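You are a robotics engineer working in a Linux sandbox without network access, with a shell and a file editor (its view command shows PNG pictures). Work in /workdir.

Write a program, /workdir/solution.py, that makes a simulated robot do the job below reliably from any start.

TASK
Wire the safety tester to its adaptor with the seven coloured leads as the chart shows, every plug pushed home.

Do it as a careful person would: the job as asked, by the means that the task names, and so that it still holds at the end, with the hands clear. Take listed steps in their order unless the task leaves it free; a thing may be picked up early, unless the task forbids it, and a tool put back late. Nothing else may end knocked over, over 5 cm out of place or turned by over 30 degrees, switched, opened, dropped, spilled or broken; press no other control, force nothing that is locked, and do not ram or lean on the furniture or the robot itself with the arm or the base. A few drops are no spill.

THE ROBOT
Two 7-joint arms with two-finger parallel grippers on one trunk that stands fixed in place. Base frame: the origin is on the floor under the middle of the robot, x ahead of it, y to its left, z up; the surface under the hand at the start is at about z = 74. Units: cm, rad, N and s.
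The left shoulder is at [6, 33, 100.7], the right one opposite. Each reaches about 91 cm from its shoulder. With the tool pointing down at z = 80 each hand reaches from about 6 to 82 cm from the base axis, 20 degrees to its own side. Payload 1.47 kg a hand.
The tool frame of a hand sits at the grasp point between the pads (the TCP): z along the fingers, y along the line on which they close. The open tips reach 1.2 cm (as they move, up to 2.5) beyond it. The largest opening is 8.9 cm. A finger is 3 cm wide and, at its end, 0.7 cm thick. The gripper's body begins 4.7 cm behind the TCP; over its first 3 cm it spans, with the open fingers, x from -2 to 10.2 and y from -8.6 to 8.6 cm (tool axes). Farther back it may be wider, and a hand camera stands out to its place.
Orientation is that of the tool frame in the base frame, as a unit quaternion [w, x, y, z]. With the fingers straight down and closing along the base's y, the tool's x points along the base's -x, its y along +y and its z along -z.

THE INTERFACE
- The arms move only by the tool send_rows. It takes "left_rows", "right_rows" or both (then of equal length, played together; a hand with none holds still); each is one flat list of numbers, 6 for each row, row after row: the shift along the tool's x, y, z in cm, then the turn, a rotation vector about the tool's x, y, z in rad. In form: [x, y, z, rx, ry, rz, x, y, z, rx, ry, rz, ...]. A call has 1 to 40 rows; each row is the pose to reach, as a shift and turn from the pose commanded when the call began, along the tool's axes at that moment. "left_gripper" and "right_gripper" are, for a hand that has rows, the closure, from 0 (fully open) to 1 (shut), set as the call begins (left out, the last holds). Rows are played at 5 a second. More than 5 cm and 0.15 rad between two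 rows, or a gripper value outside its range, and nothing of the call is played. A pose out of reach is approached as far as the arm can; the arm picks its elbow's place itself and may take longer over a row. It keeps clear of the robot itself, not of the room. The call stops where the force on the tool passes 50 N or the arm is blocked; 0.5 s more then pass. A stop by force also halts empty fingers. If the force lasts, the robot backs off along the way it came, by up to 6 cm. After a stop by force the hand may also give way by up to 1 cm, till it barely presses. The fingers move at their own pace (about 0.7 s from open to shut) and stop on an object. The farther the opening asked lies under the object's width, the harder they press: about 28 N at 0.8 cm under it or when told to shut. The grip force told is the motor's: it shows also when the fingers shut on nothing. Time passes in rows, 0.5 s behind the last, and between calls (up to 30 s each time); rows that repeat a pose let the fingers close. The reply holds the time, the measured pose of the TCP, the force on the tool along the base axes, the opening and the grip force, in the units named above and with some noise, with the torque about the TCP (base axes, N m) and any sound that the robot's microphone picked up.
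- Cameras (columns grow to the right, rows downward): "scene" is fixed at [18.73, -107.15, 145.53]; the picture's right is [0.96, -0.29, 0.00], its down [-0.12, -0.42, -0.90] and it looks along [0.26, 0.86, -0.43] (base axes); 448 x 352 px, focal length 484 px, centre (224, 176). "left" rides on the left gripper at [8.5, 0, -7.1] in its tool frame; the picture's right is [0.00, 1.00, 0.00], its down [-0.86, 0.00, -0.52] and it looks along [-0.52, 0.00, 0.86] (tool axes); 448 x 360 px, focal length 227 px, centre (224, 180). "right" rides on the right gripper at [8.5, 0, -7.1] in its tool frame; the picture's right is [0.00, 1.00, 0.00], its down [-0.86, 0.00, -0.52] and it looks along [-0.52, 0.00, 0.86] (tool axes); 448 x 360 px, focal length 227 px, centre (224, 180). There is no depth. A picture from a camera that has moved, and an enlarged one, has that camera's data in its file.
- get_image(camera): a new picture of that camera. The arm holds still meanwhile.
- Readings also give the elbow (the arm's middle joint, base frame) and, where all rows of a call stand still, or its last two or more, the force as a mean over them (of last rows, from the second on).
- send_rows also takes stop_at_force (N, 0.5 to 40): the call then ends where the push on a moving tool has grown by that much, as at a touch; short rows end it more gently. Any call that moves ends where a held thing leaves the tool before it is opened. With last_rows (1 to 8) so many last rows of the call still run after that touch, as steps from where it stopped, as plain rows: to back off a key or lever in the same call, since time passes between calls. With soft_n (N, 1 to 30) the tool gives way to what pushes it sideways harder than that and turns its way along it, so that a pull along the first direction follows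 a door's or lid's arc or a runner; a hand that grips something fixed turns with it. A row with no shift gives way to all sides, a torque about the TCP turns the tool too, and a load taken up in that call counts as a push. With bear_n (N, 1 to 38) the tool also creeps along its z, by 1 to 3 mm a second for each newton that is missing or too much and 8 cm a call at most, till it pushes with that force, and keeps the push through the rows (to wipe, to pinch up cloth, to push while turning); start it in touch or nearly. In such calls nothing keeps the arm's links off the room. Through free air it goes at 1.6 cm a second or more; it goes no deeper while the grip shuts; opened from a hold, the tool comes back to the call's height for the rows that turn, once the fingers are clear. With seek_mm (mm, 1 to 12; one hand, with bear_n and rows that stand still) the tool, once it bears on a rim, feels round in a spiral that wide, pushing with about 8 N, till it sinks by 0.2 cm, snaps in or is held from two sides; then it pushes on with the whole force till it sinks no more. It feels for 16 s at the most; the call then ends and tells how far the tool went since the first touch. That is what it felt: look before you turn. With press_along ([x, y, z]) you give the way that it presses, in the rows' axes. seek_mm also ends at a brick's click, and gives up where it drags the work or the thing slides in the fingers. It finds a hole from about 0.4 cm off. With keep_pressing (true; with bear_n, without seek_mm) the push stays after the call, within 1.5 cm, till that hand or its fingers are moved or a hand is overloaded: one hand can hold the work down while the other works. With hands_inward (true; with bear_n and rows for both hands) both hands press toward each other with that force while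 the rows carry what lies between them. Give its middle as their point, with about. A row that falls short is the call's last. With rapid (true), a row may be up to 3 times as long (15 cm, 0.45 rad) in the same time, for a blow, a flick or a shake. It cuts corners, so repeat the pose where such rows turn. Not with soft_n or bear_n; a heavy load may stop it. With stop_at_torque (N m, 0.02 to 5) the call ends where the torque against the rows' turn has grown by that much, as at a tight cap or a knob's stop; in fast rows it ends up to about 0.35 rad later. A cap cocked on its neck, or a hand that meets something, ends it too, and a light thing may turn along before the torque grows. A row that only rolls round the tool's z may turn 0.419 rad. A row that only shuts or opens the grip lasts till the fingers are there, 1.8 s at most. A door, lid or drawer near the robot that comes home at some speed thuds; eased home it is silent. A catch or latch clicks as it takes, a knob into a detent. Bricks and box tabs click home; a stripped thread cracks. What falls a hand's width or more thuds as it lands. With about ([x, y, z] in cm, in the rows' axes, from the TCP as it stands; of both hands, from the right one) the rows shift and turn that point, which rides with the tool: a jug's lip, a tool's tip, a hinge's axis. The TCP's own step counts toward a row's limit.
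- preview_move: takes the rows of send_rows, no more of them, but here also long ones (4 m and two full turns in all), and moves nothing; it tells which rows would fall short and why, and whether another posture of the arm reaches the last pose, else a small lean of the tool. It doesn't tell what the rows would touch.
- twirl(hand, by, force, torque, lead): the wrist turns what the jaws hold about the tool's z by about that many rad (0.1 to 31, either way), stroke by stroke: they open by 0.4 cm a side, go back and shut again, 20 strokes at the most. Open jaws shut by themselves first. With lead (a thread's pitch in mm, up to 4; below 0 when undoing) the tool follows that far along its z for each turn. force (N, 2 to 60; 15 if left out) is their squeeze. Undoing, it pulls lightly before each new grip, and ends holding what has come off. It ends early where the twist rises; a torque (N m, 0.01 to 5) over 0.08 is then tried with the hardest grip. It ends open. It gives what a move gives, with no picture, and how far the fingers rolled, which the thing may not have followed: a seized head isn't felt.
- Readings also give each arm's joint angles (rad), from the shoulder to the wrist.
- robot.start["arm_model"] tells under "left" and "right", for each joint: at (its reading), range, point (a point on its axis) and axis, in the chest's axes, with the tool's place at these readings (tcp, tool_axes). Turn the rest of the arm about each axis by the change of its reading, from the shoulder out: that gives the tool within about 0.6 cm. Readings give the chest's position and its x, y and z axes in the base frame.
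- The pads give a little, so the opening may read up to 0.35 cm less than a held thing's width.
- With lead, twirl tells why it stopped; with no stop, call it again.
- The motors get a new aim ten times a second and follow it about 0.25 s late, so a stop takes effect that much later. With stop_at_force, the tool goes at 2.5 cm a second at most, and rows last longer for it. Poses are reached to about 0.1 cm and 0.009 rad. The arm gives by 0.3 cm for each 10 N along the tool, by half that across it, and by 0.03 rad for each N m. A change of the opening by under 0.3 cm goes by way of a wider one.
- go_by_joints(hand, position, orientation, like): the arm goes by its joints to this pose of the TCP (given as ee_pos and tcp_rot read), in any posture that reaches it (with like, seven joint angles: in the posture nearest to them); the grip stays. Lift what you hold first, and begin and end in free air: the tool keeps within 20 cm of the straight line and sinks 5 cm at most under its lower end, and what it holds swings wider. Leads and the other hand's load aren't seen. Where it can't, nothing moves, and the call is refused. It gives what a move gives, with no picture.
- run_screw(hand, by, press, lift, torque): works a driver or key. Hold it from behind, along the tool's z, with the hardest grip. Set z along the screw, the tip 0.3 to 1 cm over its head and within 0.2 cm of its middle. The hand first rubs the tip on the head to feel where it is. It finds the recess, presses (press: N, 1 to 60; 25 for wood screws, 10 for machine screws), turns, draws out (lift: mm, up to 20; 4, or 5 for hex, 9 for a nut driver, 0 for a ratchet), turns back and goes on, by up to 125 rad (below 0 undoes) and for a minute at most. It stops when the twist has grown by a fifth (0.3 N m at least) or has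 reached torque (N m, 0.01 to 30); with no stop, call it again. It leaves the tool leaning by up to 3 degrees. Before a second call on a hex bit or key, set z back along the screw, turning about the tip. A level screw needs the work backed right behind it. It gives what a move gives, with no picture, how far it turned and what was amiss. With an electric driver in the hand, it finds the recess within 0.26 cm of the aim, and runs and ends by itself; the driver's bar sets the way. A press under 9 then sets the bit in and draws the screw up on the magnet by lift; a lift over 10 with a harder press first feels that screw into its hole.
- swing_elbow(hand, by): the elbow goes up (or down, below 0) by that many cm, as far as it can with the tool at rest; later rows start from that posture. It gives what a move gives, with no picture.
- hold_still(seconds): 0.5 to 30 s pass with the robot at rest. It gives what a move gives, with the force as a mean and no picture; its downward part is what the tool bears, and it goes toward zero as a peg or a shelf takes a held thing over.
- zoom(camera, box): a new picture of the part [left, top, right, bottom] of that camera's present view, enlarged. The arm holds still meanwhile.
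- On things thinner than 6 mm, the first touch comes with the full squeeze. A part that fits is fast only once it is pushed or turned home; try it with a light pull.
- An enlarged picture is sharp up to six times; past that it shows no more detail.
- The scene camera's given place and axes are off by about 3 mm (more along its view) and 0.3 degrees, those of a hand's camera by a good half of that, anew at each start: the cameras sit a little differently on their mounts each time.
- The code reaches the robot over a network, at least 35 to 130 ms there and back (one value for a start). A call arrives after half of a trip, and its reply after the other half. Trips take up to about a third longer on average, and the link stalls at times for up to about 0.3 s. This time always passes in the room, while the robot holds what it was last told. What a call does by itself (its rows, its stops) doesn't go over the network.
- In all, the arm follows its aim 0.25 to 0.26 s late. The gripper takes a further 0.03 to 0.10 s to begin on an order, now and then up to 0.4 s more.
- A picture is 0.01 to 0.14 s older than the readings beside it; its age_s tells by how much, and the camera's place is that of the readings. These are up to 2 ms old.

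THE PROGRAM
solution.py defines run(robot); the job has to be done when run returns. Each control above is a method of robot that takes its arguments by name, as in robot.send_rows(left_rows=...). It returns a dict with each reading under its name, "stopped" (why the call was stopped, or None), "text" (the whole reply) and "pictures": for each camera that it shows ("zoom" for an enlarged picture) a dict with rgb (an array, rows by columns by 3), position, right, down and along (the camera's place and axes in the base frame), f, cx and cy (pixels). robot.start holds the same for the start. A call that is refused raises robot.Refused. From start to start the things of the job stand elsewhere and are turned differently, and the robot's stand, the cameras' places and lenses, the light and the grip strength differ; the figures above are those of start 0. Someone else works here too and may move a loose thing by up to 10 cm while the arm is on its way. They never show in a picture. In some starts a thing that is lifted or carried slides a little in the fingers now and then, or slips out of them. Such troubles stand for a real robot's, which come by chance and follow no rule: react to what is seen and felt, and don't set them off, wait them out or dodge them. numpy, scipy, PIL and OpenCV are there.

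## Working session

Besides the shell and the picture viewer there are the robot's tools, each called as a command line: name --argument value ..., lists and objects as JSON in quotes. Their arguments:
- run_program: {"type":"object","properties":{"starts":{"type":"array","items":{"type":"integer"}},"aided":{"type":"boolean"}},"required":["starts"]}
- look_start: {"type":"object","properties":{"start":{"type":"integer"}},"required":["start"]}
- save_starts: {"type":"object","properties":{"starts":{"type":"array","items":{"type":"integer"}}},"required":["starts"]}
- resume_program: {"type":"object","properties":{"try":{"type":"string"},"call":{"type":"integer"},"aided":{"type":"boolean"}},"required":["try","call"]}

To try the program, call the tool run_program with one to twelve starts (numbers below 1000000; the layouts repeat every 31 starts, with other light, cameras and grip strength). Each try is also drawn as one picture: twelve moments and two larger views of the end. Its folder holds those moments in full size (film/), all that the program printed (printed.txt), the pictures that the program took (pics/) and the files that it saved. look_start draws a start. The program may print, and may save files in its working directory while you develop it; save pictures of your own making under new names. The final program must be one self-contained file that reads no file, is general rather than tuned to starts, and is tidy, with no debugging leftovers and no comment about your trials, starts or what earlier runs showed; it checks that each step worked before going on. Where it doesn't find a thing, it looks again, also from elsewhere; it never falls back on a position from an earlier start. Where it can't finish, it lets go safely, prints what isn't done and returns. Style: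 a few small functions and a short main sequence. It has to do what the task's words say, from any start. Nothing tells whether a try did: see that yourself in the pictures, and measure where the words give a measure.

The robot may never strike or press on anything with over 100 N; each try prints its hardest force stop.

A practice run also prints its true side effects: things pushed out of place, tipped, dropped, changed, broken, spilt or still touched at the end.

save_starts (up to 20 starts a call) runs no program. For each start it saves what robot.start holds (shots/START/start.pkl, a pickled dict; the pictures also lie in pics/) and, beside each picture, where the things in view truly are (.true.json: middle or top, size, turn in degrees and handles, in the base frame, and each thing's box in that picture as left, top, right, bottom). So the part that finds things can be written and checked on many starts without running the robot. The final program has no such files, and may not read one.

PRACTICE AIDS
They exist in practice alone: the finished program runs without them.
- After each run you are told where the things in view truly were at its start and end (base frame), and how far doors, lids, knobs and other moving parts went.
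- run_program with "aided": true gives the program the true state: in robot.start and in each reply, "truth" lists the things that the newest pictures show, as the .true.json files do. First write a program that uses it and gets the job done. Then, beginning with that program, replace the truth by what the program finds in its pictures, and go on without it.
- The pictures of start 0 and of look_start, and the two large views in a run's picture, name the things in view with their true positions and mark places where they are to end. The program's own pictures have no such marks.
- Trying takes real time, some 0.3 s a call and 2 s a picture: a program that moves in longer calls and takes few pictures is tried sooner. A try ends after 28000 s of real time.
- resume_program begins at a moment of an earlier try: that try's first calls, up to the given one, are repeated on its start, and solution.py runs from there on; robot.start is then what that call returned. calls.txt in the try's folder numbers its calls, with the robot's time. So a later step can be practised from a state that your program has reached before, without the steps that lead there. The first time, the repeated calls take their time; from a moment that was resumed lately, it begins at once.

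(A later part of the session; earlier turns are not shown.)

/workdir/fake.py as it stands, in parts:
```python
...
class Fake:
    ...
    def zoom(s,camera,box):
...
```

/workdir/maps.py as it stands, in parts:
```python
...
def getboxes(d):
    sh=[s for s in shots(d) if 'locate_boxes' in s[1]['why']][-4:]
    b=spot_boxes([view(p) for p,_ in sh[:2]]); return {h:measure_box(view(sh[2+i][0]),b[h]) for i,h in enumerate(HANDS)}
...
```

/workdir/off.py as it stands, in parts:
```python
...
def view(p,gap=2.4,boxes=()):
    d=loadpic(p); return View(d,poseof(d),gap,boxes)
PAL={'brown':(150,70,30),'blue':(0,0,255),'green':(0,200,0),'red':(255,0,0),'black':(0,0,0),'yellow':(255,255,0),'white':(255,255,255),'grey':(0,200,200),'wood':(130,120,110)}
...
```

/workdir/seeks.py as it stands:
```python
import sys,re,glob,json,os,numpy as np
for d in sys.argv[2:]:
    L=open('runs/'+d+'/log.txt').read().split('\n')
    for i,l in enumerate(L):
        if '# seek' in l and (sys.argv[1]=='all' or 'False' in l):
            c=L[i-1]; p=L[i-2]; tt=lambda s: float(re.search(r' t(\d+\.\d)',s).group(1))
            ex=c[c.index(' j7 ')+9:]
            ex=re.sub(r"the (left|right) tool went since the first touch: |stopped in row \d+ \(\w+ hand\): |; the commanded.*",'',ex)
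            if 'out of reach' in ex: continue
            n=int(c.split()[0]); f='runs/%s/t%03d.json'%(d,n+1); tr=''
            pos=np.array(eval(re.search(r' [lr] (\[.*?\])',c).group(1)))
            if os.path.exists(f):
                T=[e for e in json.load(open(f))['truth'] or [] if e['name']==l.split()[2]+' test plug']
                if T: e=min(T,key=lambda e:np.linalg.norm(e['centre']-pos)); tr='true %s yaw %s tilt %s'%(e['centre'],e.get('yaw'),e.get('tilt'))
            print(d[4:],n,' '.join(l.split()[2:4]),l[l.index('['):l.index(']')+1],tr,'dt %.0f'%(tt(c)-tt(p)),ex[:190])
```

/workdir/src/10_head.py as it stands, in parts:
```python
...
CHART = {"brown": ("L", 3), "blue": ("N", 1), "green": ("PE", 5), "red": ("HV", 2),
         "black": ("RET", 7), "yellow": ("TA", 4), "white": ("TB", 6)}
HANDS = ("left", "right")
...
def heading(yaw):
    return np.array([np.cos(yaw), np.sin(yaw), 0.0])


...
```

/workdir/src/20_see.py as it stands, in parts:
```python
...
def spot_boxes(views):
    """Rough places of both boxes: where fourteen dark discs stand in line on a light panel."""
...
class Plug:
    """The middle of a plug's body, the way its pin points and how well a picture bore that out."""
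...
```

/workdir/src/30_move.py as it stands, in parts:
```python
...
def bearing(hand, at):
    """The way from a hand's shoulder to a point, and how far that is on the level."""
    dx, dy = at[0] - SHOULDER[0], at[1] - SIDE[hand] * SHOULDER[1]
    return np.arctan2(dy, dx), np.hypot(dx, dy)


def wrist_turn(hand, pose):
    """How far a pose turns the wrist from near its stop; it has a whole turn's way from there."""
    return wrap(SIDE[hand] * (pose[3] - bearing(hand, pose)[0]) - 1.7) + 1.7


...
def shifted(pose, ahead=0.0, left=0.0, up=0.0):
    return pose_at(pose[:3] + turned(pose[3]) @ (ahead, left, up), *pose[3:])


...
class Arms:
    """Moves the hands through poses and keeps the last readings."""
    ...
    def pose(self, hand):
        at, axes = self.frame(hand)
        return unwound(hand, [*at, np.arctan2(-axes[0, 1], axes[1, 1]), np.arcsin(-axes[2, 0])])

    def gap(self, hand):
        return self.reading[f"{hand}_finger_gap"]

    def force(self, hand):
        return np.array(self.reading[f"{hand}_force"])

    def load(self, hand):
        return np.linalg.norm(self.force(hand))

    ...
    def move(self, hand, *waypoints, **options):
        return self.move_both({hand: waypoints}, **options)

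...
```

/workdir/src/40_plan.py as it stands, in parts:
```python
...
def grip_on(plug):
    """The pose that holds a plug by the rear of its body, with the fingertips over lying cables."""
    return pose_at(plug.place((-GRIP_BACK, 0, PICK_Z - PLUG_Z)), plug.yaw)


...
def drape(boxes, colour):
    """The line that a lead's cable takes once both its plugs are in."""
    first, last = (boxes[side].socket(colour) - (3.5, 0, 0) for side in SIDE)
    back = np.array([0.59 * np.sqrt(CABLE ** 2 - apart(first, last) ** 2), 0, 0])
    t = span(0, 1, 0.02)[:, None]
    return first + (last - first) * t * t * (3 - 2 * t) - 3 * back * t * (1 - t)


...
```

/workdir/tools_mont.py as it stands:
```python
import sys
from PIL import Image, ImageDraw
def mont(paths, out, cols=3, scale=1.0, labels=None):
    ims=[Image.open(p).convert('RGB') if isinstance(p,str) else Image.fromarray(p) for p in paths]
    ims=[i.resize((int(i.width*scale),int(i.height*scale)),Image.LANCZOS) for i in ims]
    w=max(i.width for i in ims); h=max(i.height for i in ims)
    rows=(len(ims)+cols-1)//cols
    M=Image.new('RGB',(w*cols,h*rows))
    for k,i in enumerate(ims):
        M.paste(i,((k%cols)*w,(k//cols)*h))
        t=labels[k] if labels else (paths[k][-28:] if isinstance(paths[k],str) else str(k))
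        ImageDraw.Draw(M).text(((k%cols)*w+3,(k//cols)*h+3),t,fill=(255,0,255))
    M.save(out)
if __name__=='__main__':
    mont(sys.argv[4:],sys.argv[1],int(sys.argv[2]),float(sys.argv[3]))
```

View /workdir/tmp/a.png

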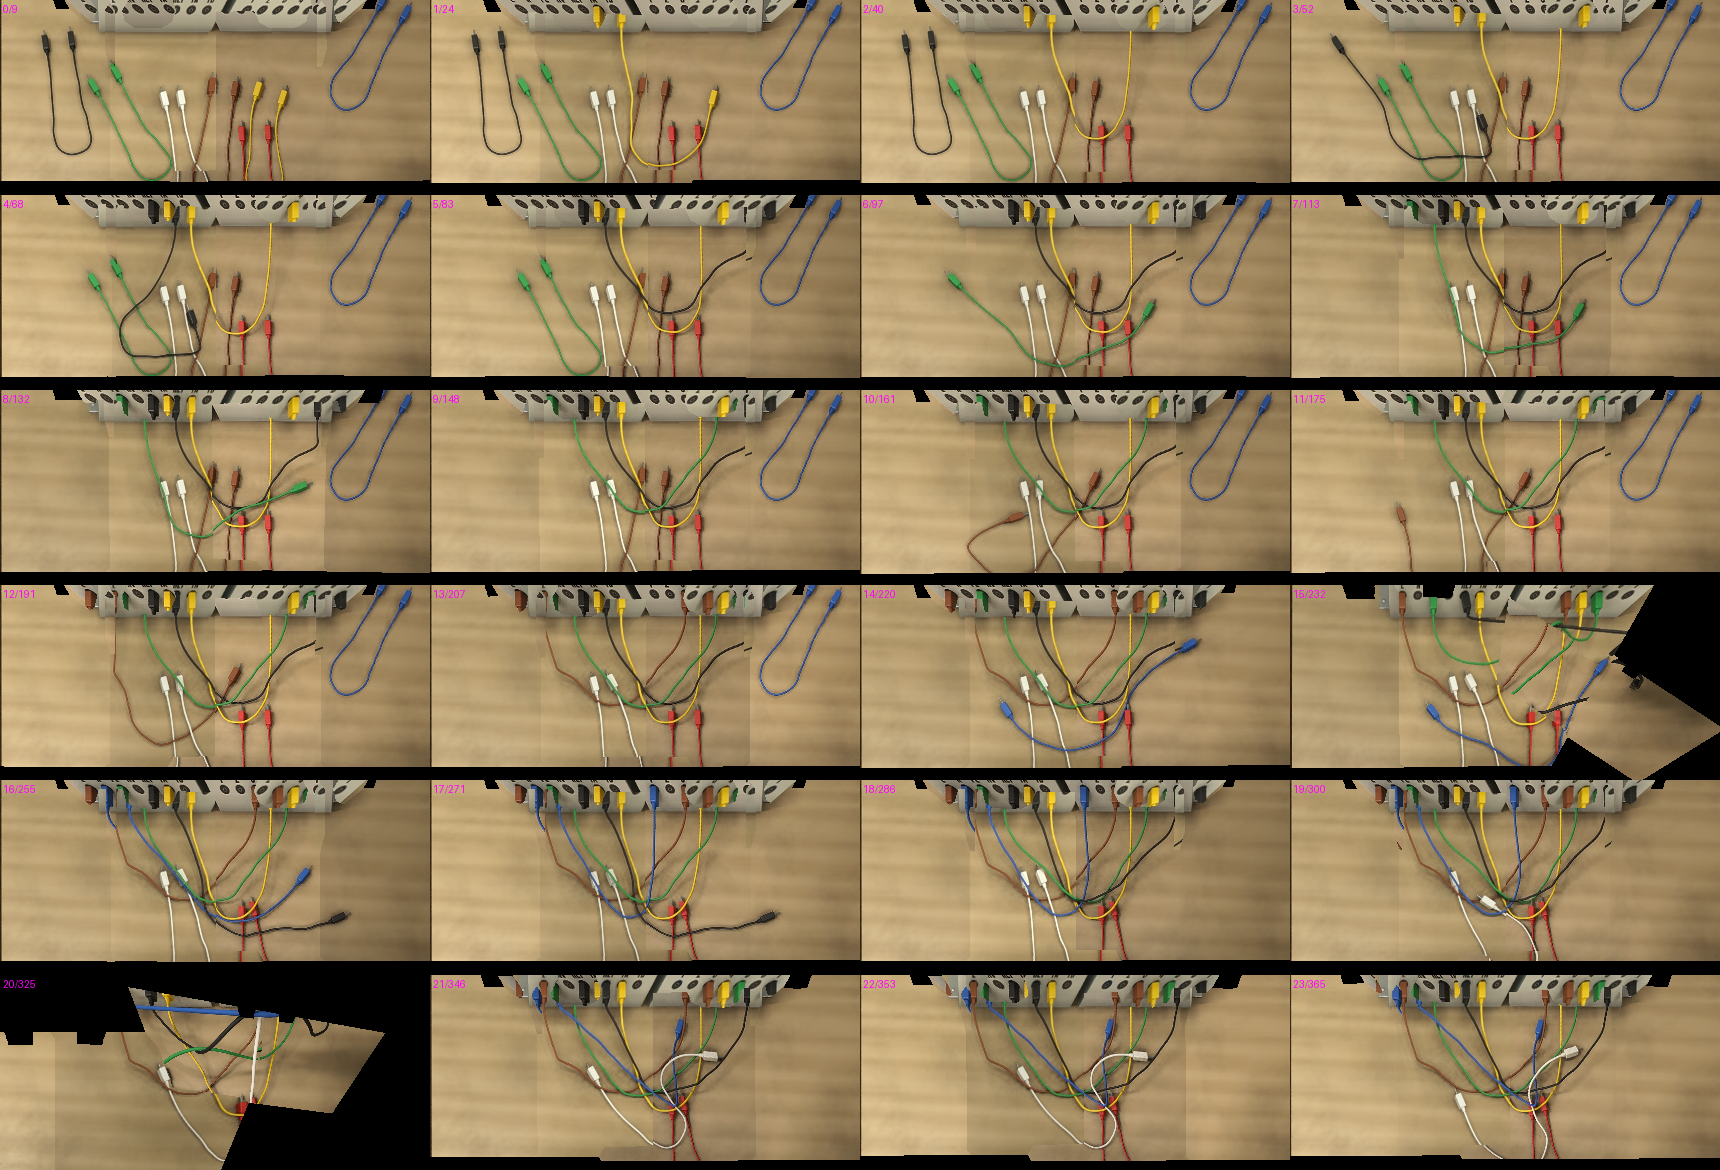

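```bash
cd /workdir && rm tmp/a.png; cat > lay2.py <<'E'
import json,numpy as np,cv2
from maps import *
runs=['011_start0','011_start3','007_start4','008_start7','007_start9','008_start13','008_start16','011_start18','011_start21','011_start25','008_start28','008_start42','011_start46']
out=[];lab=[];K=4.2
for r in runs:
    s=int(r.split('start')[1]); 
    try:
        b=getboxes('runs/'+r)
    except Exception as e:
        ps=sorted(glob.glob('runs/'+r+'/pics/*.png'))[3:]
        b=spot_boxes([view(p) for p in ps if not p.endswith('scene.png')][:2])
    c=(b['left'].middle+b['right'].middle)/2
    im=np.full((int(56*K),int(96*K),3),(200,185,150),np.uint8)
    def L(q,col,w): cv2.polylines(im,[np.int32(16*K*np.c_[c[1]-q[:,1]+48,c[0]-q[:,0]+12])],False,col,w,cv2.LINE_AA,4)
    for d in range(0,45,10): L(c+np.array([[-d,48,0],[-d,-48,0]]),(180,165,130),1)
    for d in range(-40,45,10): L(c+np.array([[12,d,0],[-44,d,0]]),(180,165,130),1)
    for col in CHART: L(drape(b,col),(0,200,200),1)
    T={}
    for cam in ('left','right','scene'):
        for e in json.load(open(f'shots/{s%31}/pics/000_{cam}.true.json'))['things']: T[(e['name'],tuple(np.round(e.get('centre',e.get('top',[0])),1)))]=e
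    for (n,_),e in T.items():
        if 'test plug' in n:
            y=np.deg2rad(e['yaw']+90); p=np.array(e['centre']); L(np.array([p-2.5*heading(y),p+2.5*heading(y)]),PAL[n.split()[0]],4)
        if 'test lead' in n: L(np.array(e['corners']+e['corners'][:1]),PAL[n.split()[0]],1)
    L(c+np.array([[0,23.3,0],[0,-23.3,0]]),(0,0,0),2); out.append(im); lab.append('%d centre %.1f %.1f'%(s,c[0],c[1]))
mont(out,'tmp/a.png',4,1,lab)
E
python3 lay2.py && ls tmp/a.png
```

```text
tmp/a.png
```

View /workdir/tmp/a.png

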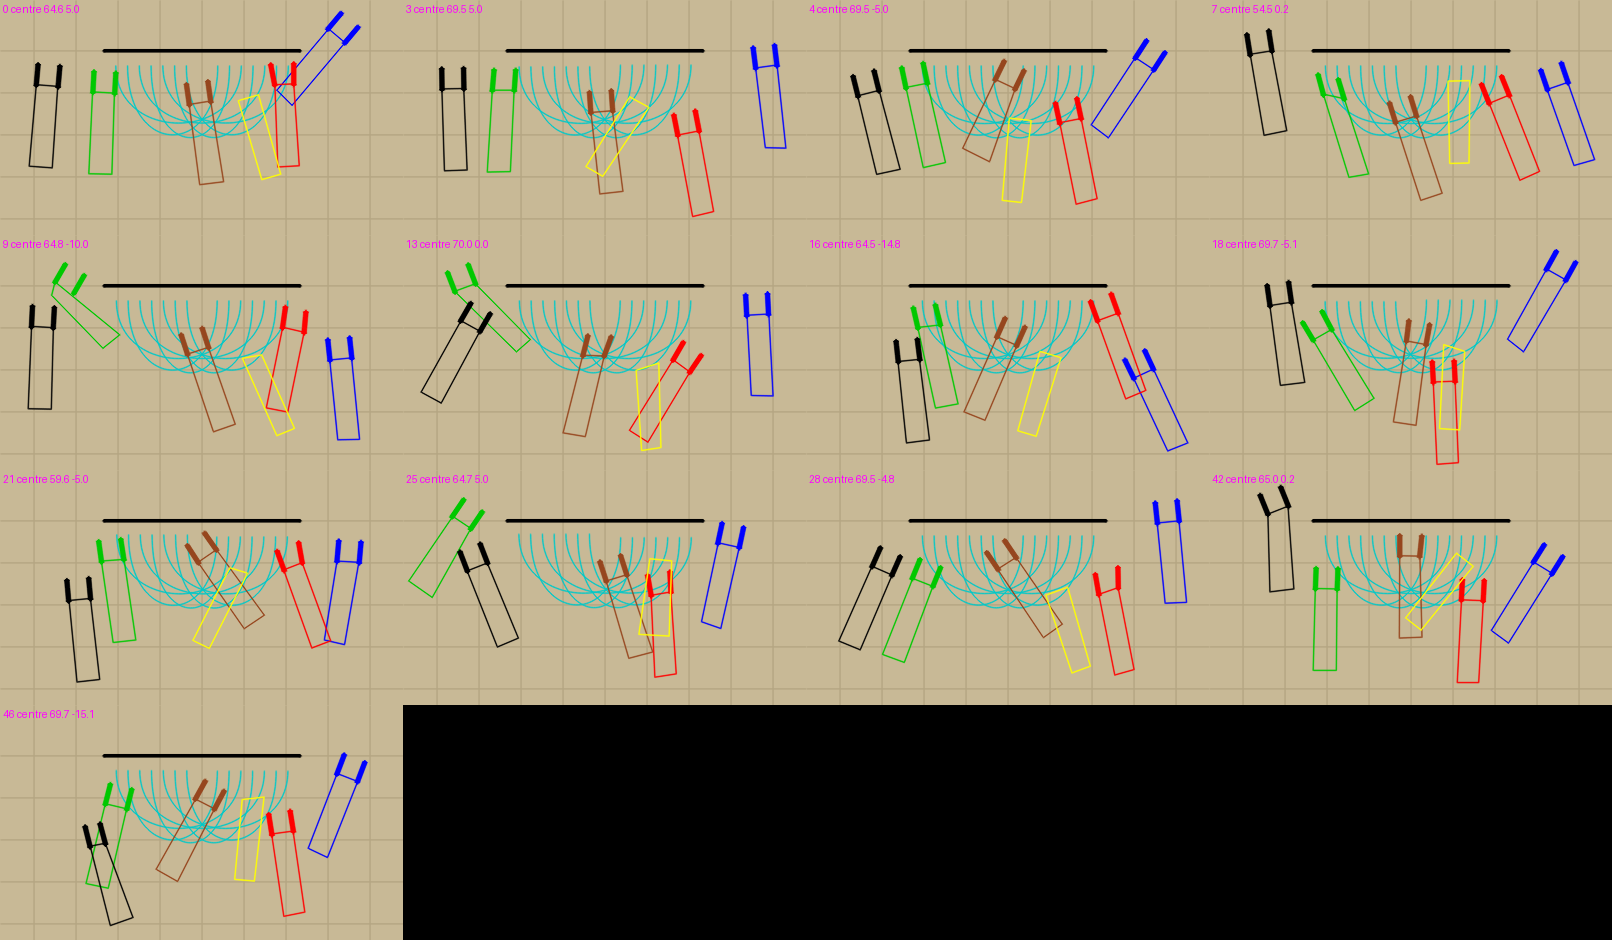

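```bash
cd /workdir && sed -n 1,45p runs/011_start18/log.txt | cut -c1-230; tail -3 runs/011_start18/log.txt | cut -c1-200; grep -n -E '^(22[5-9]|23[01]) ' runs/011_start18/log.txt | cut -c1-330; cat runs/011_start18/printed.txt | head
```

```text
001 t1.9 r2(2.2) locate_boxes>ask send n6  l [44.05, 15.06, 94.12] y-0.00 F[-0.9, -0.1, -0.7] g2.35 j7 -2.20 | r [44.08, -14.83, 93.95] y-0.00 F[-0.9, -0.3, 0.5] g2.35 j7 -1.99 
002 zoom {'camera': 'left', 'box': [0, 0, 448, 360]} locate_boxes>ask
003 zoom {'camera': 'right', 'box': [0, 0, 448, 360]} locate_boxes>ask
004 t4.2 r6(1.8) locate_boxes>approach>ask send n3  l [54.11, 6.74, 90.05] y-0.00 F[-0.9, 0.5, -0.2] g2.35 j7 -1.66 | r [44.12, -22.94, 93.98] y0.00 F[-0.3, 0.7, 0.5] g2.35 j7 -2.13 
005 zoom {'camera': 'left', 'box': [140, 105, 308, 240]} locate_boxes>ask
006 t6.3 r10(2.2) locate_boxes>approach>ask send n3  l [53.79, 12.74, 89.99] y-0.00 F[-0.5, 0.3, 0.1] g2.35 j7 -1.70 | r [53.94, -17.18, 90.07] y0.00 F[0.2, 0.4, 0.1] g2.35 j7 -1.74 
007 zoom {'camera': 'right', 'box': [140, 105, 308, 240]} locate_boxes>ask
008 t9.2 r14(2.9) complete>step>survey>ask send n7  l [40.77, 16.01, 110.12] y-0.00 F[0.5, 0.0, 0.8] g2.35 j7 -2.50 | r [40.68, -26.22, 110.1] y0.00 F[-0.2, -0.4, 0.4] g2.35 j7 -2.43 
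009 zoom {'camera': 'left', 'box': [30, 45, 230, 205]} complete>step>survey>ask
010 zoom {'camera': 'left', 'box': [218, 45, 418, 205]} complete>step>survey>ask
011 zoom {'camera': 'right', 'box': [30, 45, 230, 205]} complete>step>survey>ask
012 zoom {'camera': 'right', 'box': [218, 45, 418, 205]} complete>step>survey>ask
   # loose bro(59,-4 -0.1 m0.9) bro(58,-9 -0.2 m0.8) blu(73,-43 -0.5 m0.9) blu(75,-38 -0.5 m0.9) gre(59,19 0.5 m0.9) gre(61,15 0.5 m0.9) red(49,-16 0.1 m0.9) red(49,-10 0.1 m0.9) bla(67,29 0.2 m0.8) bla(68,24 0.2 m0.8) yel(56,-19 
   # advance yellow left [ 57.71 -13.64  74.6 ] -0.29 ready True ['right', 'left'] ['left', 'right'] stalls 1 fails 0
013 t13.7 r20(2.6) complete>step>fetch>hover>approach>ask send n8  l [40.68, 16.86, 110.02] y-0.00 F[-1.2, 0.5, 0.2] g2.35 j7 -2.51 | r [56.53, -13.34, 86.45] y-0.30 F[-0.5, -0.8, -0.2] g2.35 j7 -2.84 
014 zoom {'camera': 'right', 'box': [112, 60, 336, 240]} complete>step>fetch>hover>inspect>ask
   # close [ 57.5  -13.67  74.6 ] -0.31 m0.94 clutter 0.059 covered False crowded False
015 t15.5 r23(1.3) complete>step>fetch>take>close_on>ask send n4  r [56.31, -13.29, 76.9] y-0.31 F[-0.2, -0.2, -0.7] g2.35 j7 -2.91 
016 t16.6 r24(1.2) complete>step>fetch>take>close_on>ask send n1  r [56.31, -13.25, 76.92] y-0.31 F[-0.7, 0.1, 0.1] g1.16 j7 -2.91 
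   # close_on gap 1.16 [-0.7  0.1  0.1]
017 zoom {'camera': 'right', 'box': [149, 170, 299, 290]} complete>step>fetch>take>inspect>ask
   # held own 1.00
018 t18.1 r29(4.1) complete>step>fetch>take>ask send n4  r [53.43, -12.29, 79.95] y-0.31 F[0.2, -0.1, 0.3] g1.16 j7 -2.85 
019 t20.9 r37(7.8) te>step>fetch>plug_in>carry>approach>ask send n11  l [40.56, 31.4, 109.94] y-0.00 F[0.3, -0.1, 0.3] g2.35 j7 -2.77 | r [64.59, 1.48, 80.88] y-0.00 F[-0.2, -0.2, 0.6] g1.16 j7 -2.88 
020 t21.7 r40(2.8) complete>step>fetch>plug_in>trim>ask send n1  r [64.53, 1.36, 80.91] y-0.00 F[0.9, -0.7, -0.7] g1.16 j7 -2.89 
021 t26.6 r53(13.5) complete>step>fetch>plug_in>ask send n3 {'bear_n': 17, 'seek_mm': 7, 'press_along': [-1, 0, 0]} r [67.08, 1.45, 80.97] y-0.00 F[-1.1, -0.1, -0.5] g1.16 j7 -2.81 ['the right tool went since the first touch: [0.6
   # seek yellow left [ 0.25  0.1   0.17 -0.  ] True
022 t29.1 r58(4.2) complete>step>fetch>plug_in>let_go>ask send n4  r [66.86, 1.6, 87.89] y-0.00 F[-0.6, 0.0, 0.0] g2.01 j7 -2.73 ['right hand out of reach, approached as far as the arm can: row 4 (row 4: the arm is stretched; shor
023 t32.9 r62(3.9) complete>step>survey>ask send n11  l [40.48, 15.92, 109.73] y-0.00 F[0.3, 0.5, 0.0] g2.35 j7 -2.50 | r [41.01, -26.38, 110.08] y0.00 F[-0.6, -0.3, 0.3] g2.40 j7 -2.85 
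024 zoom {'camera': 'left', 'box': [30, 45, 230, 205]} complete>step>survey>ask
025 zoom {'camera': 'left', 'box': [218, 45, 418, 205]} complete>step>survey>ask
026 zoom {'camera': 'right', 'box': [30, 45, 230, 205]} complete>step>survey>ask
027 zoom {'camera': 'right', 'box': [218, 45, 418, 205]} complete>step>survey>ask
   # loose bro(59,-4 -0.1 m0.9) bro(58,-9 -0.2 m0.8) blu(73,-43 -0.5 m0.9) blu(75,-38 -0.5 m0.9) gre(59,19 0.5 m0.9) gre(61,15 0.5 m0.9) red(49,-16 0.1 m0.9) red(49,-10 0.1 m0.9) bla(67,29 0.2 m0.8) bla(68,24 0.1 m0.8) yel(56,-19 
   # advance yellow right [ 56.02 -18.68  74.6 ] -0.25 ready True ['right'] ['right'] stalls 1 fails 0
028 t36.9 r70(3.5) complete>step>fetch>hover>approach>ask send n7  r [54.9, -18.6, 86.49] y-0.25 F[-0.8, 0.5, 0.1] g2.40 j7 -2.62 
029 zoom {'camera': 'right', 'box': [112, 60, 336, 240]} complete>step>fetch>hover>inspect>ask
   # close [ 55.96 -18.76  74.6 ] -0.27 m0.96 clutter 0.060 covered False crowded False
030 t38.5 r73(2.2) complete>step>fetch>take>close_on>ask send n4  r [54.75, -18.87, 77.0] y-0.27 F[-0.2, 0.3, 0.9] g2.40 j7 -2.63 
031 t39.3 r75(1.9) mplete>step>fetch>take>close_on>trim>ask send n1  r [54.81, -18.33, 76.86] y-0.27 F[-0.4, -0.6, -0.9] g2.40 j7 -2.62 
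032 t41.0 r78(3.4) complete>step>fetch>take>close_on>ask send n1  r [54.77, -18.23, 76.88] y-0.27 F[-0.6, 0.0, -0.9] g1.21 j7 -2.62 
   # close_on gap 1.21 [-0.6  0.  -0.9]
033 zoom {'camera': 'right', 'box': [149, 170, 299, 290]} complete>step>fetch>take>inspect>ask
   # held own 1.00
034 t42.5 r85(5.3) complete>step>fetch>take>ask send n4  r [51.97, -17.86, 80.04] y-0.27 F[-0.3, -0.6, -0.7] g1.21 j7 -2.58 
   # seek white right [ 0.16  0.06  0.13 -0.  ] True
541 t805.5 r1666(1.7) complete>reseat>plug_in>let_go>ask send n4  r [67.51, -22.46, 90.95] y-0.01 F[0.8, 0.0, 1.3] g2.00 j7 -3.06 
542 t808.4 r1669(3.1) park>ask send n8  l [40.01, 24.06, 106.04] y-0.00 F[-0.2, -0.1, -0.3] g2.03 j7 -2.60 | r [40.07, -24.09, 105.93] y-0.00 F[0.8, 0.7, -0.1] g2.00 j7 -2.62 
312:225 zoom {'camera': 'right', 'box': [112, 60, 336, 240]} te>step>fetch>draw_out>hover>inspect>ask
313:226 t365.6 r749(2.0) omplete>step>fetch>draw_out>close_on>ask send n4  r [59.53, -20.85, 76.53] y-0.93 F[0.5, 0.2, 0.9] g2.41 j7 -1.94 
314:227 t367.1 r751(2.1) te>step>fetch>draw_out>close_on>trim>ask send n1  r [59.44, -20.9, 76.52] y-0.93 F[0.5, 0.8, 0.8] g2.41 j7 -1.94 
315:228 t368.1 r753(2.6) omplete>step>fetch>draw_out>close_on>ask send n1  r [59.43, -20.9, 76.52] y-0.93 F[0.0, -0.8, -0.5] g0.27 j7 -1.94 
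317:229 t372.7 r774(20.3) omplete>step>fetch>draw_out>approach>ask send n13 {'stop_at_force': 7} r [52.62, -19.89, 79.05] y-0.62 F[3.2, -1.0, -0.5] g0.27 j7 -2.17 ["stopped in row 11 (right hand): the force on the tool changed by as much as was asked; the commanded pose now lies on the row's line, as far along as the tool got"]
319:230 t374.3 r780(6.0) complete>step>fetch>draw_out>let_go>ask send n5  r [53.19, -20.47, 90.26] y-0.63 F[27.7, -3.9, -23.6] g2.56 j7 -2.22 
320:231 t375.4 r782(2.7) complete>step>survey>ask send n7  l [40.71, 15.94, 109.92] y-0.00 F[-0.7, 0.3, 1.6] g2.36 j7 -2.38 | r [52.44, -19.73, 92.04] y-0.57 F[2.7, 8.6, -2.1] g2.53 j7 -2.26 ['heard: pop', 'stopped in row 3 (right hand): the force on the tool passed its limit at 70 N (the readings are from after the stop); the c
All fourteen plugs are home.
```

```bash
cd /workdir && cat runs/012_start3/solution.py | tail -45; cat runs/012_start3/printed.txt | cut -c1-200 | head -60
```

```text
            if self.arms.popped or not self.missing():
                for colour, side in self.doubtful():
                    self.reseat(colour, side)
                self.arms.popped = False
            if not self.missing():
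                return


def run(robot):
    arms, job = Arms(robot), None
    try:
        arms.unwind()
        boxes = locate_boxes(arms)
        if boxes:
            job = Wiring(arms, boxes)
            job.complete()
    except robot.Refused as refusal:
        print("The robot refused a move:", refusal)
    arms.park()
    if job is None:
        print("Not done: the tester and the adaptor weren't found.")
    elif job.missing():
        print("Not plugged in:", ", ".join(f"{colour} at the {BOX_NAME[side]}" for colour, side in job.missing()))
    else:
        print("All fourteen plugs are home.")
np.set_printoptions(precision=2, suppress=True, linewidth=200)
def run(robot):
    arms=Arms(robot)
    def show(tag,h):
        t=[l for l in arms.reading['text'].split('\n') if 'out of reach' in l or 'stopped' in l]
        print(tag,h[0],arms.pose(h),np.array(arms.reading[h+'_joint angles']),np.array(arms.reading[h+'_elbow']).round(),[x[50:130] for x in t] or '')
    for h in HANDS:
        show('start',h)
        try:
            arms.reading=robot.go_by_joints(hand=h,position=[45,SIDE[h]*22,105],orientation=[0,0,1,0],like=[-0.9,0.35,1.1,1.9,-0.3,1.3,-2.6]); arms.resume([h])
        except robot.Refused as e: print(e)
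        show('joints',h)
    for h in HANDS:
        s=SIDE[h]; o=OTHER[h]
        arms.move(o,easy_pose(o,(35,-s*52,110),0.2))
        for at,yaw in (((54,-16),0),((42,-13),0),((35,-8),0),((35,-8),-1.0),((30,0),.5),((45,-20),-.6),((60,-4),0),((28,25),0),((45,-14),1.5),((25,40),1)):
            arms.move(h,arms.raised(h),easy_pose(h,(26,s*17,110),0.2)); 
            if at[0] in (54,25,60): show('  survey',h)
            arms.move(h,pose_at((at[0],s*at[1],100),s*yaw),pose_at((at[0],s*at[1],92 if at[0]>50 else 80),s*yaw)); show(str((at,yaw)),h)
        arms.move(h,arms.raised(h),easy_pose(h,(30,s*30,110),0.2))
start l [ 42.36  32.53 107.24  -0.    -0.  ] [-1.01 -0.6   0.76  2.1   0.4   1.51  2.76] [  2.  20. 127.] 
joints l [ 44.97  22.   105.05   0.    -0.  ] [-0.27 -0.29  0.47  2.06  0.14  1.34 -2.99] [  3.  30. 130.] 
start r [ 37.83 -10.16 108.86   0.    -0.  ] [ 0.93 -0.3  -0.26  1.99 -0.08  1.45 -2.45] [  5. -37. 130.] 
joints r [ 45.   -21.99 105.03  -0.    -0.  ] [-0.28 -0.29  0.48  2.06  0.14  1.34 -2.98] [  3. -30. 130.] 
  survey l [ 26.01  16.89 109.99  -0.     0.2 ] [ 0.15 -0.98  0.36  2.39  0.21  1.51 -2.76] [-15.  34. 121.] 
((54, -16), 0) l [ 53.38 -15.5   99.9   -0.01   0.  ] [ 0.69  1.06  0.6   0.36 -0.53  1.78 -2.25] [ 25.  13. 111.] ['rm can: row 10 (row 10: the arm is stretched; short by 0.8 cm and 0.0 rad)']
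((42, -13), 0) l [ 42.15 -12.91  80.04   0.     0.  ] [ 0.4   0.68  0.6   1.72 -0.48  0.89 -1.94] [ 25.  22. 121.] 
((35, -8), 0) l [34.98 -8.1  80.06  0.01  0.01] [ 0.29  0.45  0.69  2.09 -0.43  0.74 -1.87] [ 21.  25. 125.] 
((35, -8), -1.0) l [35.22 -7.92 80.07 -0.99  0.  ] [ 2.91 -1.24 -1.66  2.   -1.29  1.36 -2.41] [ 34.  34. 110.] 
((30, 0), 0.5) l [30.06 -0.27 80.06  0.5   0.01] [ 2.7  -0.59 -1.76  2.4  -0.85  0.82 -1.08] [ 23.  36. 124.] 
((45, -20), -0.6) l [ 45.16 -19.99  79.91  -0.59   0.  ] [ 0.67  0.87  0.39  1.3  -0.35  1.03 -2.62] [ 25.  15. 116.] 
  survey l [ 25.72  17.09 109.74   0.     0.2 ] [ 0.41 -0.93  0.22  2.41  0.07  1.48 -2.58] [-13.  40. 122.] 
((60, -4), 0) l [60.24 -3.93 92.07  0.01  0.  ] [ 0.41  0.72  0.3   1.17 -0.21  1.28 -2.43] [ 27.  22. 119.] 
((28, 25), 0) l [28.02 24.81 79.96  0.    0.  ] [ 0.34 -0.5   0.03  3.06  0.03  0.58 -2.8 ] [ -3.  36. 129.] 
((45, -14), 1.5) l [ 45.13 -13.97  79.77   1.5   -0.  ] [ 0.41  0.77  0.59  1.58 -0.5   0.95 -0.47] [ 26.  21. 119.] 
  survey l [ 25.93  17.21 109.53   0.     0.2 ] [ 0.34 -0.95  0.26  2.42  0.12  1.48 -2.63] [-14.  39. 122.] 
((25, 40), 1) l [24.99 40.   79.78  1.01  0.  ] [-0.21 -0.7  -0.24  3.16 -0.25  0.68 -2.34] [ -9.  31. 127.] 
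  survey r [ 25.87 -16.89 109.86  -0.     0.2 ] [ 0.42 -0.92  0.22  2.4   0.07  1.48 -2.57] [-13. -40. 123.] 
((54, -16), 0) r [ 53.42  15.53 100.37   0.     0.  ] [ 0.73  1.04  0.34  0.36 -0.3   1.76 -2.29] [ 25. -13. 111.] ['arm can: row 10 (row 10: the arm is stretched; short by 0.8 cm and 0.0 rad)']
((42, -13), 0) r [42.07 12.86 79.72  0.    0.  ] [ 0.51  0.64  0.47  1.73 -0.37  0.86 -2.  ] [ 24. -21. 121.] 
((35, -8), 0) r [35.26  7.99 79.66  0.01  0.  ] [ 0.44  0.42  0.53  2.1  -0.32  0.7  -1.97] [ 20. -24. 126.] 
((35, -8), -1.0) r [35.1   7.9  79.86  1.01 -0.  ] [ 2.93 -1.09 -1.75  2.01 -1.19  1.23 -2.45] [ 33. -34. 114.] 
((30, 0), 0.5) r [29.85 -0.05 79.87 -0.5   0.  ] [ 2.81 -0.35 -1.89  2.45 -0.57  0.66 -1.28] [ 19. -32. 127.] 
((45, -20), -0.6) r [44.83 19.79 79.76  0.61  0.  ] [ 0.67  0.86  0.39  1.32 -0.34  1.02 -2.63] [ 25. -16. 116.] 
  survey r [ 26.23 -17.17 109.96   0.     0.21] [ 0.39 -0.93  0.22  2.4   0.08  1.47 -2.6 ] [-13. -40. 122.] 
((60, -4), 0) r [60.16  4.11 91.84  0.   -0.  ] [ 0.42  0.73  0.3   1.16 -0.21  1.28 -2.44] [ 27. -22. 119.] 
((28, 25), 0) r [ 27.9  -25.35  79.77   0.01  -0.01] [ 0.34 -0.5  -0.01  3.06 -0.01  0.58 -2.81] [ -3. -36. 129.] 
((45, -14), 1.5) r [44.96 13.84 79.8  -1.5   0.  ] [ 0.41  0.76  0.59  1.59 -0.49  0.95 -0.47] [ 26. -21. 119.] 
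  survey r [ 26.03 -17.08 109.93   0.     0.2 ] [ 0.34 -0.93  0.26  2.4   0.11  1.48 -2.63] [-14. -39. 122.] 
((25, 40), 1) r [ 25.25 -40.35  79.71  -1.    -0.  ] [-0.2  -0.67 -0.26  3.15 -0.27  0.66 -2.34] [ -8. -32. 127.] 
```

```bash
cd /workdir && cat > t9.py <<'E'
from off import *
def reach(z): return 7.6+np.sqrt(63**2-(z-76)**2)
bad=[]
for s in range(31):
    T={}
    for cam in ('left','right','scene'):
        for e in json.load(open(f'shots/{s}/pics/000_{cam}.true.json'))['things']: T[(e['name'],tuple(np.round(e.get('centre',e.get('top',[0])),1)))]=e
    for (n,_),e in T.items():
        if 'test plug' in n:
            y=np.deg2rad(e['yaw']+90); p=Plug(n,np.array(e['centre'])-.38*heading(y),y); g=grip_on(p)
            o=[(max(0,.15-wrist_turn(h,g)),h) for h in HANDS if 24<bearing(h,g)[1]<reach(g[2])]
            if not o: bad.append((s,n[:5],'far %.1f'%min(bearing(h,g)[1] for h in HANDS)))
            elif min(o)[0]>.05: bad.append((s,n[:5],'%.2f'%min(o)[0]))
print(bad)
E
python3 t9.py; cat t8.py; python3 seeks.py fail 011_start0 011_start18 011_start21 011_start25 011_start3 011_start46 | cut -c1-330 | head -30
```

```text
[(0, 'green', '0.16'), (0, 'green', '0.06'), (0, 'black', '0.46'), (0, 'black', '0.36'), (1, 'blue ', '0.07'), (2, 'blue ', '0.07'), (2, 'red t', '0.62'), (2, 'red t', '0.68'), (3, 'blue ', '0.24'), (3, 'blue ', '0.32'), (3, 'green', '0.21'), (3, 'green', '0.10'), (3, 'black', '0.33'), (3, 'black', '0.23'), (4, 'red t', '0.14'), (5, 'blue ', '0.90'), (5, 'blue ', '0.97'), (5, 'green', '0.05'), (5, 'red t', '0.48'), (6, 'red t', '0.28'), (6, 'red t', '0.38'), (7, 'blue ', '0.46'), (7, 'blue ', '0.58'), (7, 'black', '0.11'), (8, 'blue ', '0.13'), (8, 'red t', '0.60'), (8, 'red t', '0.70'), (9, 'blue ', '0.43'), (9, 'blue ', '0.54'), (9, 'green',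 '0.54'), (9, 'green', '0.45'), (9, 'red t', '0.09'), (9, 'black', '0.15'), (10, 'blue ', '0.14'), (10, 'blue ', '0.23'), (10, 'black', '0.46'), (10, 'black', '0.36'), (12, 'blue ', '0.47'), (12, 'blue ', '0.58'), (12, 'green', '0.31'), (12, 'black', '0.72'), (12, 'black', '0.63'), (13, 'blue ', '0.21'), (13, 'blue ', '0.30'), (13, 'black', '0.69'), (13, 'black', '0.61'), (14, 'black', '0.65'), (14, 'black', '0.56'), (15, 'blue ', '0.11'), (15, 'red t', '0.28'), (15, 'red t', '0.39'), (16, 'blue ', '0.90'), (16, 'blue ', '0.98'), (16, 'red t', '0.56'), (16, 'red t', '0.65'), (17, 'blue ', '0.07'), (17, 'green', '0.31'), (17, 'green', '0.22'), (17, 'black', '0.37'), (19, 'blue ', '0.13'), (19, 'blue ', '0.22'), (19, 'green', '0.08'), (20, 'red t', '0.25'), (20, 'red t', '0.38'), (21, 'blue ', '0.16'), (21, 'blue ', '0.27'), (21, 'red t', '0.30'), (21, 'red t', '0.23'), (22, 'blue ', '0.65'), (22, 'blue ', '0.72'), (22, 'red t', '0.58'), (22, 'red t', '0.67'), (23, 'black', '0.70'), (23, 'black', '0.59'), (25, 'green', '0.87'), (25, 'green', '0.80'), (26, 'red t', '0.61'), (26, 'red t', '0.70'), (26, 'black', '0.18'), (26, 'black', '0.08'), (27, 'green', '0.21'), (27, 'green', '0.12'), (27, 'black', '0.19'), (27, 'black', '0.09'), (28, 'blue ', '0.37'), (28, 'blue ', '0.45'), (28, 'green', '0.24'), (28, 'red t', '0.18'), (28, 'red t', '0.13'), (28, 'black', '0.46'), (28, 'black', '0.37'), (29, 'green', '0.11'), (30, 'blue ', '0.99'), (30, 'blue ', '1.05')]
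from off import *
from tools_mont import mont
import sys
out=[];lab=[]
for r in sys.argv[1:]:
    d='runs/'+r; L=open(d+'/log.txt').read().split('\n'); sh={m['n']:(p,m) for p,m in shots(d)}; seen=set()
    for i,l in enumerate(L):
        if '# moved' in l:
            n=int(L[i-1].split()[0]); a=next(x for x in L[i::-1] if '# advance' in x); col=a.split()[2]; at=np.array([float(x) for x in a[a.index('[')+1:a.index(']')].split()])
            key=(col,round(at[0]/3),round(at[1]/3))
            if key in seen: continue
            seen.add(key); p,m=sh[n]; v=view(p,m['gap']); s=Sight([v],at[:2]-12,at[:2]+12); im=v.rgb.astype(np.uint8).copy()
            f=fit_plug(v,col,at); draw(v,im,f); out+=[im,labels(v)]; lab+=['%s %d %s'%(r[4:],n,col),'bench %d pose %s'%(s.margin_at(at),poseof(loadpic(p)).round(1))]
mont(out[:24],'tmp/a.png',6,0.62,lab)
start0 375 black right [0.17 0.15 0.1  0.  ] true [63.0, -15.4, 79.0] yaw -90.0 tilt 77 dt 11  ['[0.49, -0.01, 0.2]', 'it sank and bears again, or is held from two sides
start0 550 green right [-0.28  0.11  0.65 -0.  ] true [62.8, -9.8, 79.4] yaw 4.0 tilt 67 dt 18  ['[0.53, 0.08, 0.58]']
start0 655 red right [-1.21 -0.37  0.59  0.01] true [62.3, -1.8, 79.4] yaw 90.0 tilt 101 dt 18  ['[0.01, -0.36, 0.5]']
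start0 674 red right [-0.43  0.83  0.83 -0.  ] true [62.3, -0.6, 80.0] yaw 1.0 tilt 102 dt 18  ['[0.0, 0.72, 0.99]']
start0 693 red right [ 0.04  0.06  0.43 -0.01] true [63.1, -1.4, 78.7] yaw 90.0 tilt 85 dt 4  ['[0.85, 0.04, 0.2]', 'it sank and bears again, or is held from two sides
start0 795 red right [ 0.16 -0.18 -0.08  0.  ] true [63.0, -1.4, 78.7] yaw 90.0 tilt 84 dt 18  ['[0.41, -0.17, -0.11]']
start0 1061 red right [-0.12 -0.12  0.07  0.  ] true [63.0, -1.4, 78.8] yaw 171.0 tilt 81 dt 18  ['[0.48, -0.11, -0.15]']
start18 126 green right [-0.05 -0.14  0.13  0.01] true [68.4, -19.9, 78.6] yaw -89.0 tilt 87 dt 18  ['[0.53, -0.14, 0.03]']
start18 394 white right [-0.77  0.02  0.35 -0.01]  dt 4  ['[0.88, -0.06, 0.21]', 'it sank and bears again, or is held from two sides
start21 96 brown left [-1.39 -0.06 -0.42  0.03] true [58.0, 15.4, 78.2] yaw -89.0 tilt 97 dt 8  ['[0.93, -0.04, -0.45]', 'it sank and bears again, or is held from two sides
start21 184 brown left [-0.92 -0.69 -0.08 -0.  ] true [57.4, 14.6, 78.9] yaw 179.0 tilt 113 dt 18  ['[0.15, -0.68, -0.01]']
start21 282 blue left [-1.23 -0.22  0.11 -0.  ] true [58.2, 12.5, 78.4] yaw -88.0 tilt 92 dt 4  ['[0.94, -0.18, 0.17]', 'the held thing left the tool
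start21 422 red left [-1.11 -0.77  0.3   0.  ] true [57.2, 6.2, 79.8] yaw -90.0 tilt 88 dt 18  ['[0.01, -0.65, 0.23]']
start21 590 black right [ 0.3  -0.2  -0.18 -0.01] true [58.1, -25.4, 78.7] yaw -90.0 tilt 84 dt 18  ['[0.64, -0.14, -0.05]']
start46 812 brown right [-1.09 -0.67  0.13 -0.  ] true [67.2, -24.9, 79.6] yaw 0.0 tilt 96 dt 19  ['[0.09, -0.62, 0.04]']
start46 850 brown right [-0.49  0.04  0.32 -0.  ] true [67.9, -24.2, 79.2] yaw -172.0 tilt 72 dt 4  ['[0.52, 0.01, 0.21]', 'it sank and bears again, or is held from two sides
```

```bash
cd /workdir && cp -r src src_v2 && cat > tmp/hook.py <<'E'

np.set_printoptions(precision=2, suppress=True, linewidth=200)
def run(robot):
    arms=Arms(robot); h='right'
    def show(tag):
        print(tag,arms.pose(h),arms.force(h),arms.gap(h),arms.reading['stopped'], 'pop' in arms.reading['text'])
    def pic():
        robot.zoom(camera=h,box=[112,150,336,330])
    show('start'); pic()
    here=arms.goal[h]
    arms.move(h,here,gap=2.4); show('open'); pic()
    arms.move(h,shifted(here,up=25),stop_at_force=4); show('rise'); pic()
    robot.get_image(camera='scene')
    arms.move(h,shifted(here,up=2),gap=6); show('down wide'); pic()
    arms.move(h,shifted(here,up=25),stop_at_force=4); show('rise'); pic()
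E
cat src/10_head.py src/20_see.py src/30_move.py tmp/hook.py | grep -v NOTE > solution.py; grep -n -E '^ *(228|229|230)\b' runs/011_start18/calls.txt | cut -c1-200
```

```text
228:228 368.1 s send_rows
229:229 372.7 s send_rows
230:230 374.3 s send_rows
```

resume_program --try "011_start18" --call 229

```text
start 18: the program ran to its end; ended at 389 s after 10 calls; force stops 0; side effects: none; picture: runs/013_start18/film.png
truly, at the start (base frame, cm): brown test lead middle [45.2, -4.7, 74.3]; brown test plug middle [58.9, -4.3, 74.6], turned -97.0 degrees; brown test plug middle [58.0, -9.1, 74.6], turned -100.0 degrees; blue test lead middle [62.7, -34.3, 74.2]; blue test plug middle [75.7, -38.5, 74.6], turned -119.0 degrees; blue test plug middle [73.1, -43.1, 74.6], turned -119.0 degrees; green test lead middle [48.5, 10.5, 74.2]; green test plug middle [58.8, 19.4, 74.6], turned -59.0 degrees; green test plug middle [61.4, 14.9, 74.6], turned -62.0 degrees; red test lead middle [35.9, -13.5, 74.0]; red test plug middle [49.1, -10.3, 74.6], turned -87.0 degrees; red test plug middle [49.3, -15.5, 74.6], turned -87.0 degrees; black test lead middle [54.5, 24.4, 74.2]; black test plug middle [67.3, 28.8, 74.6], turned -82.0 degrees; black test plug middle [68.1, 23.7, 74.6], turned -82.0 degrees; yellow test lead middle [44.0, -14.6, 74.3]
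truly, at the end (base frame, cm): brown test lead middle [57.8, 1.2, 76.3]; brown test plug middle [68.6, 15.4, 78.5], turned -90.0 degrees; brown test plug middle [68.6, -14.2, 78.5], turned -90.0 degrees; blue test lead middle [45.6, -9.6, 74.5]; blue test plug middle [50.7, 9.4, 74.6], turned -36.0 degrees; blue test plug middle [59.3, -24.2, 74.6], turned -126.0 degrees; green test lead middle [57.6, -4.9, 76.5]; green test plug middle [68.6, 9.8, 78.5], turned -90.0 degrees; green test plug middle [68.6, -19.8, 78.5], turned -90.0 degrees; red test lead middle [35.9, -13.5, 74.0]; red test plug middle [49.2, -10.3, 74.6], turned -89.0 degrees; red test plug middle [49.3, -15.5, 74.6], turned -88.0 degrees; black test lead middle [57.5, -11.0, 76.8]; black test plug middle [68.6, 4.1, 78.5], turned -89.0 degrees; black test plug middle [68.6, -25.4, 78.5], turned -91.0 degrees; yellow test lead middle [56.1, -8.7, 76.2]
start [ 52.6  -19.88  79.07  -0.62   0.01] [ 1.9 -1.   0. ] 0.27 stopped in row 11 (right hand): the force on the tool changed by as much as was asked; the commanded pose now lies on the row's line, as far along as the tool got False
open [ 52.57 -19.79  79.04  -0.61  -0.  ] [ 0.7 -0.2 -0.6] 2.42 None False
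rise [ 52.69 -19.86  85.76  -0.61   0.  ] [ 2.4 -0.5 -1.7] 2.42 stopped in row 2 (right hand): the force on the tool changed by as much as was asked; the commanded pose now lies on the row's line, as far along as the tool got False
down wide [ 52.4  -19.75  80.95  -0.61  -0.  ] [0.4 0.  0.4] 6.0 None False
rise [ 52.48 -20.03 104.1   -0.61  -0.  ] [ 0.6 -0.8 -0.2] 6.0 None False
```

```bash
cd /workdir && ls runs/013_start18/pics | tail -8 && python3 tools_mont.py tmp/a.png 3 1 $(ls runs/013_start18/pics/*.png | grep -v '/000_' | tail -6) && ls src src_v2
```

```text
268_zoom.json
268_zoom.png
269_scene.json
269_scene.png
271_zoom.json
271_zoom.png
273_zoom.json
273_zoom.png
src:
10_head.py
20_see.py
30_move.py
40_plan.py
50_job.py

src_v2:
10_head.py
20_see.py
30_move.py
40_plan.py
50_job.py
```

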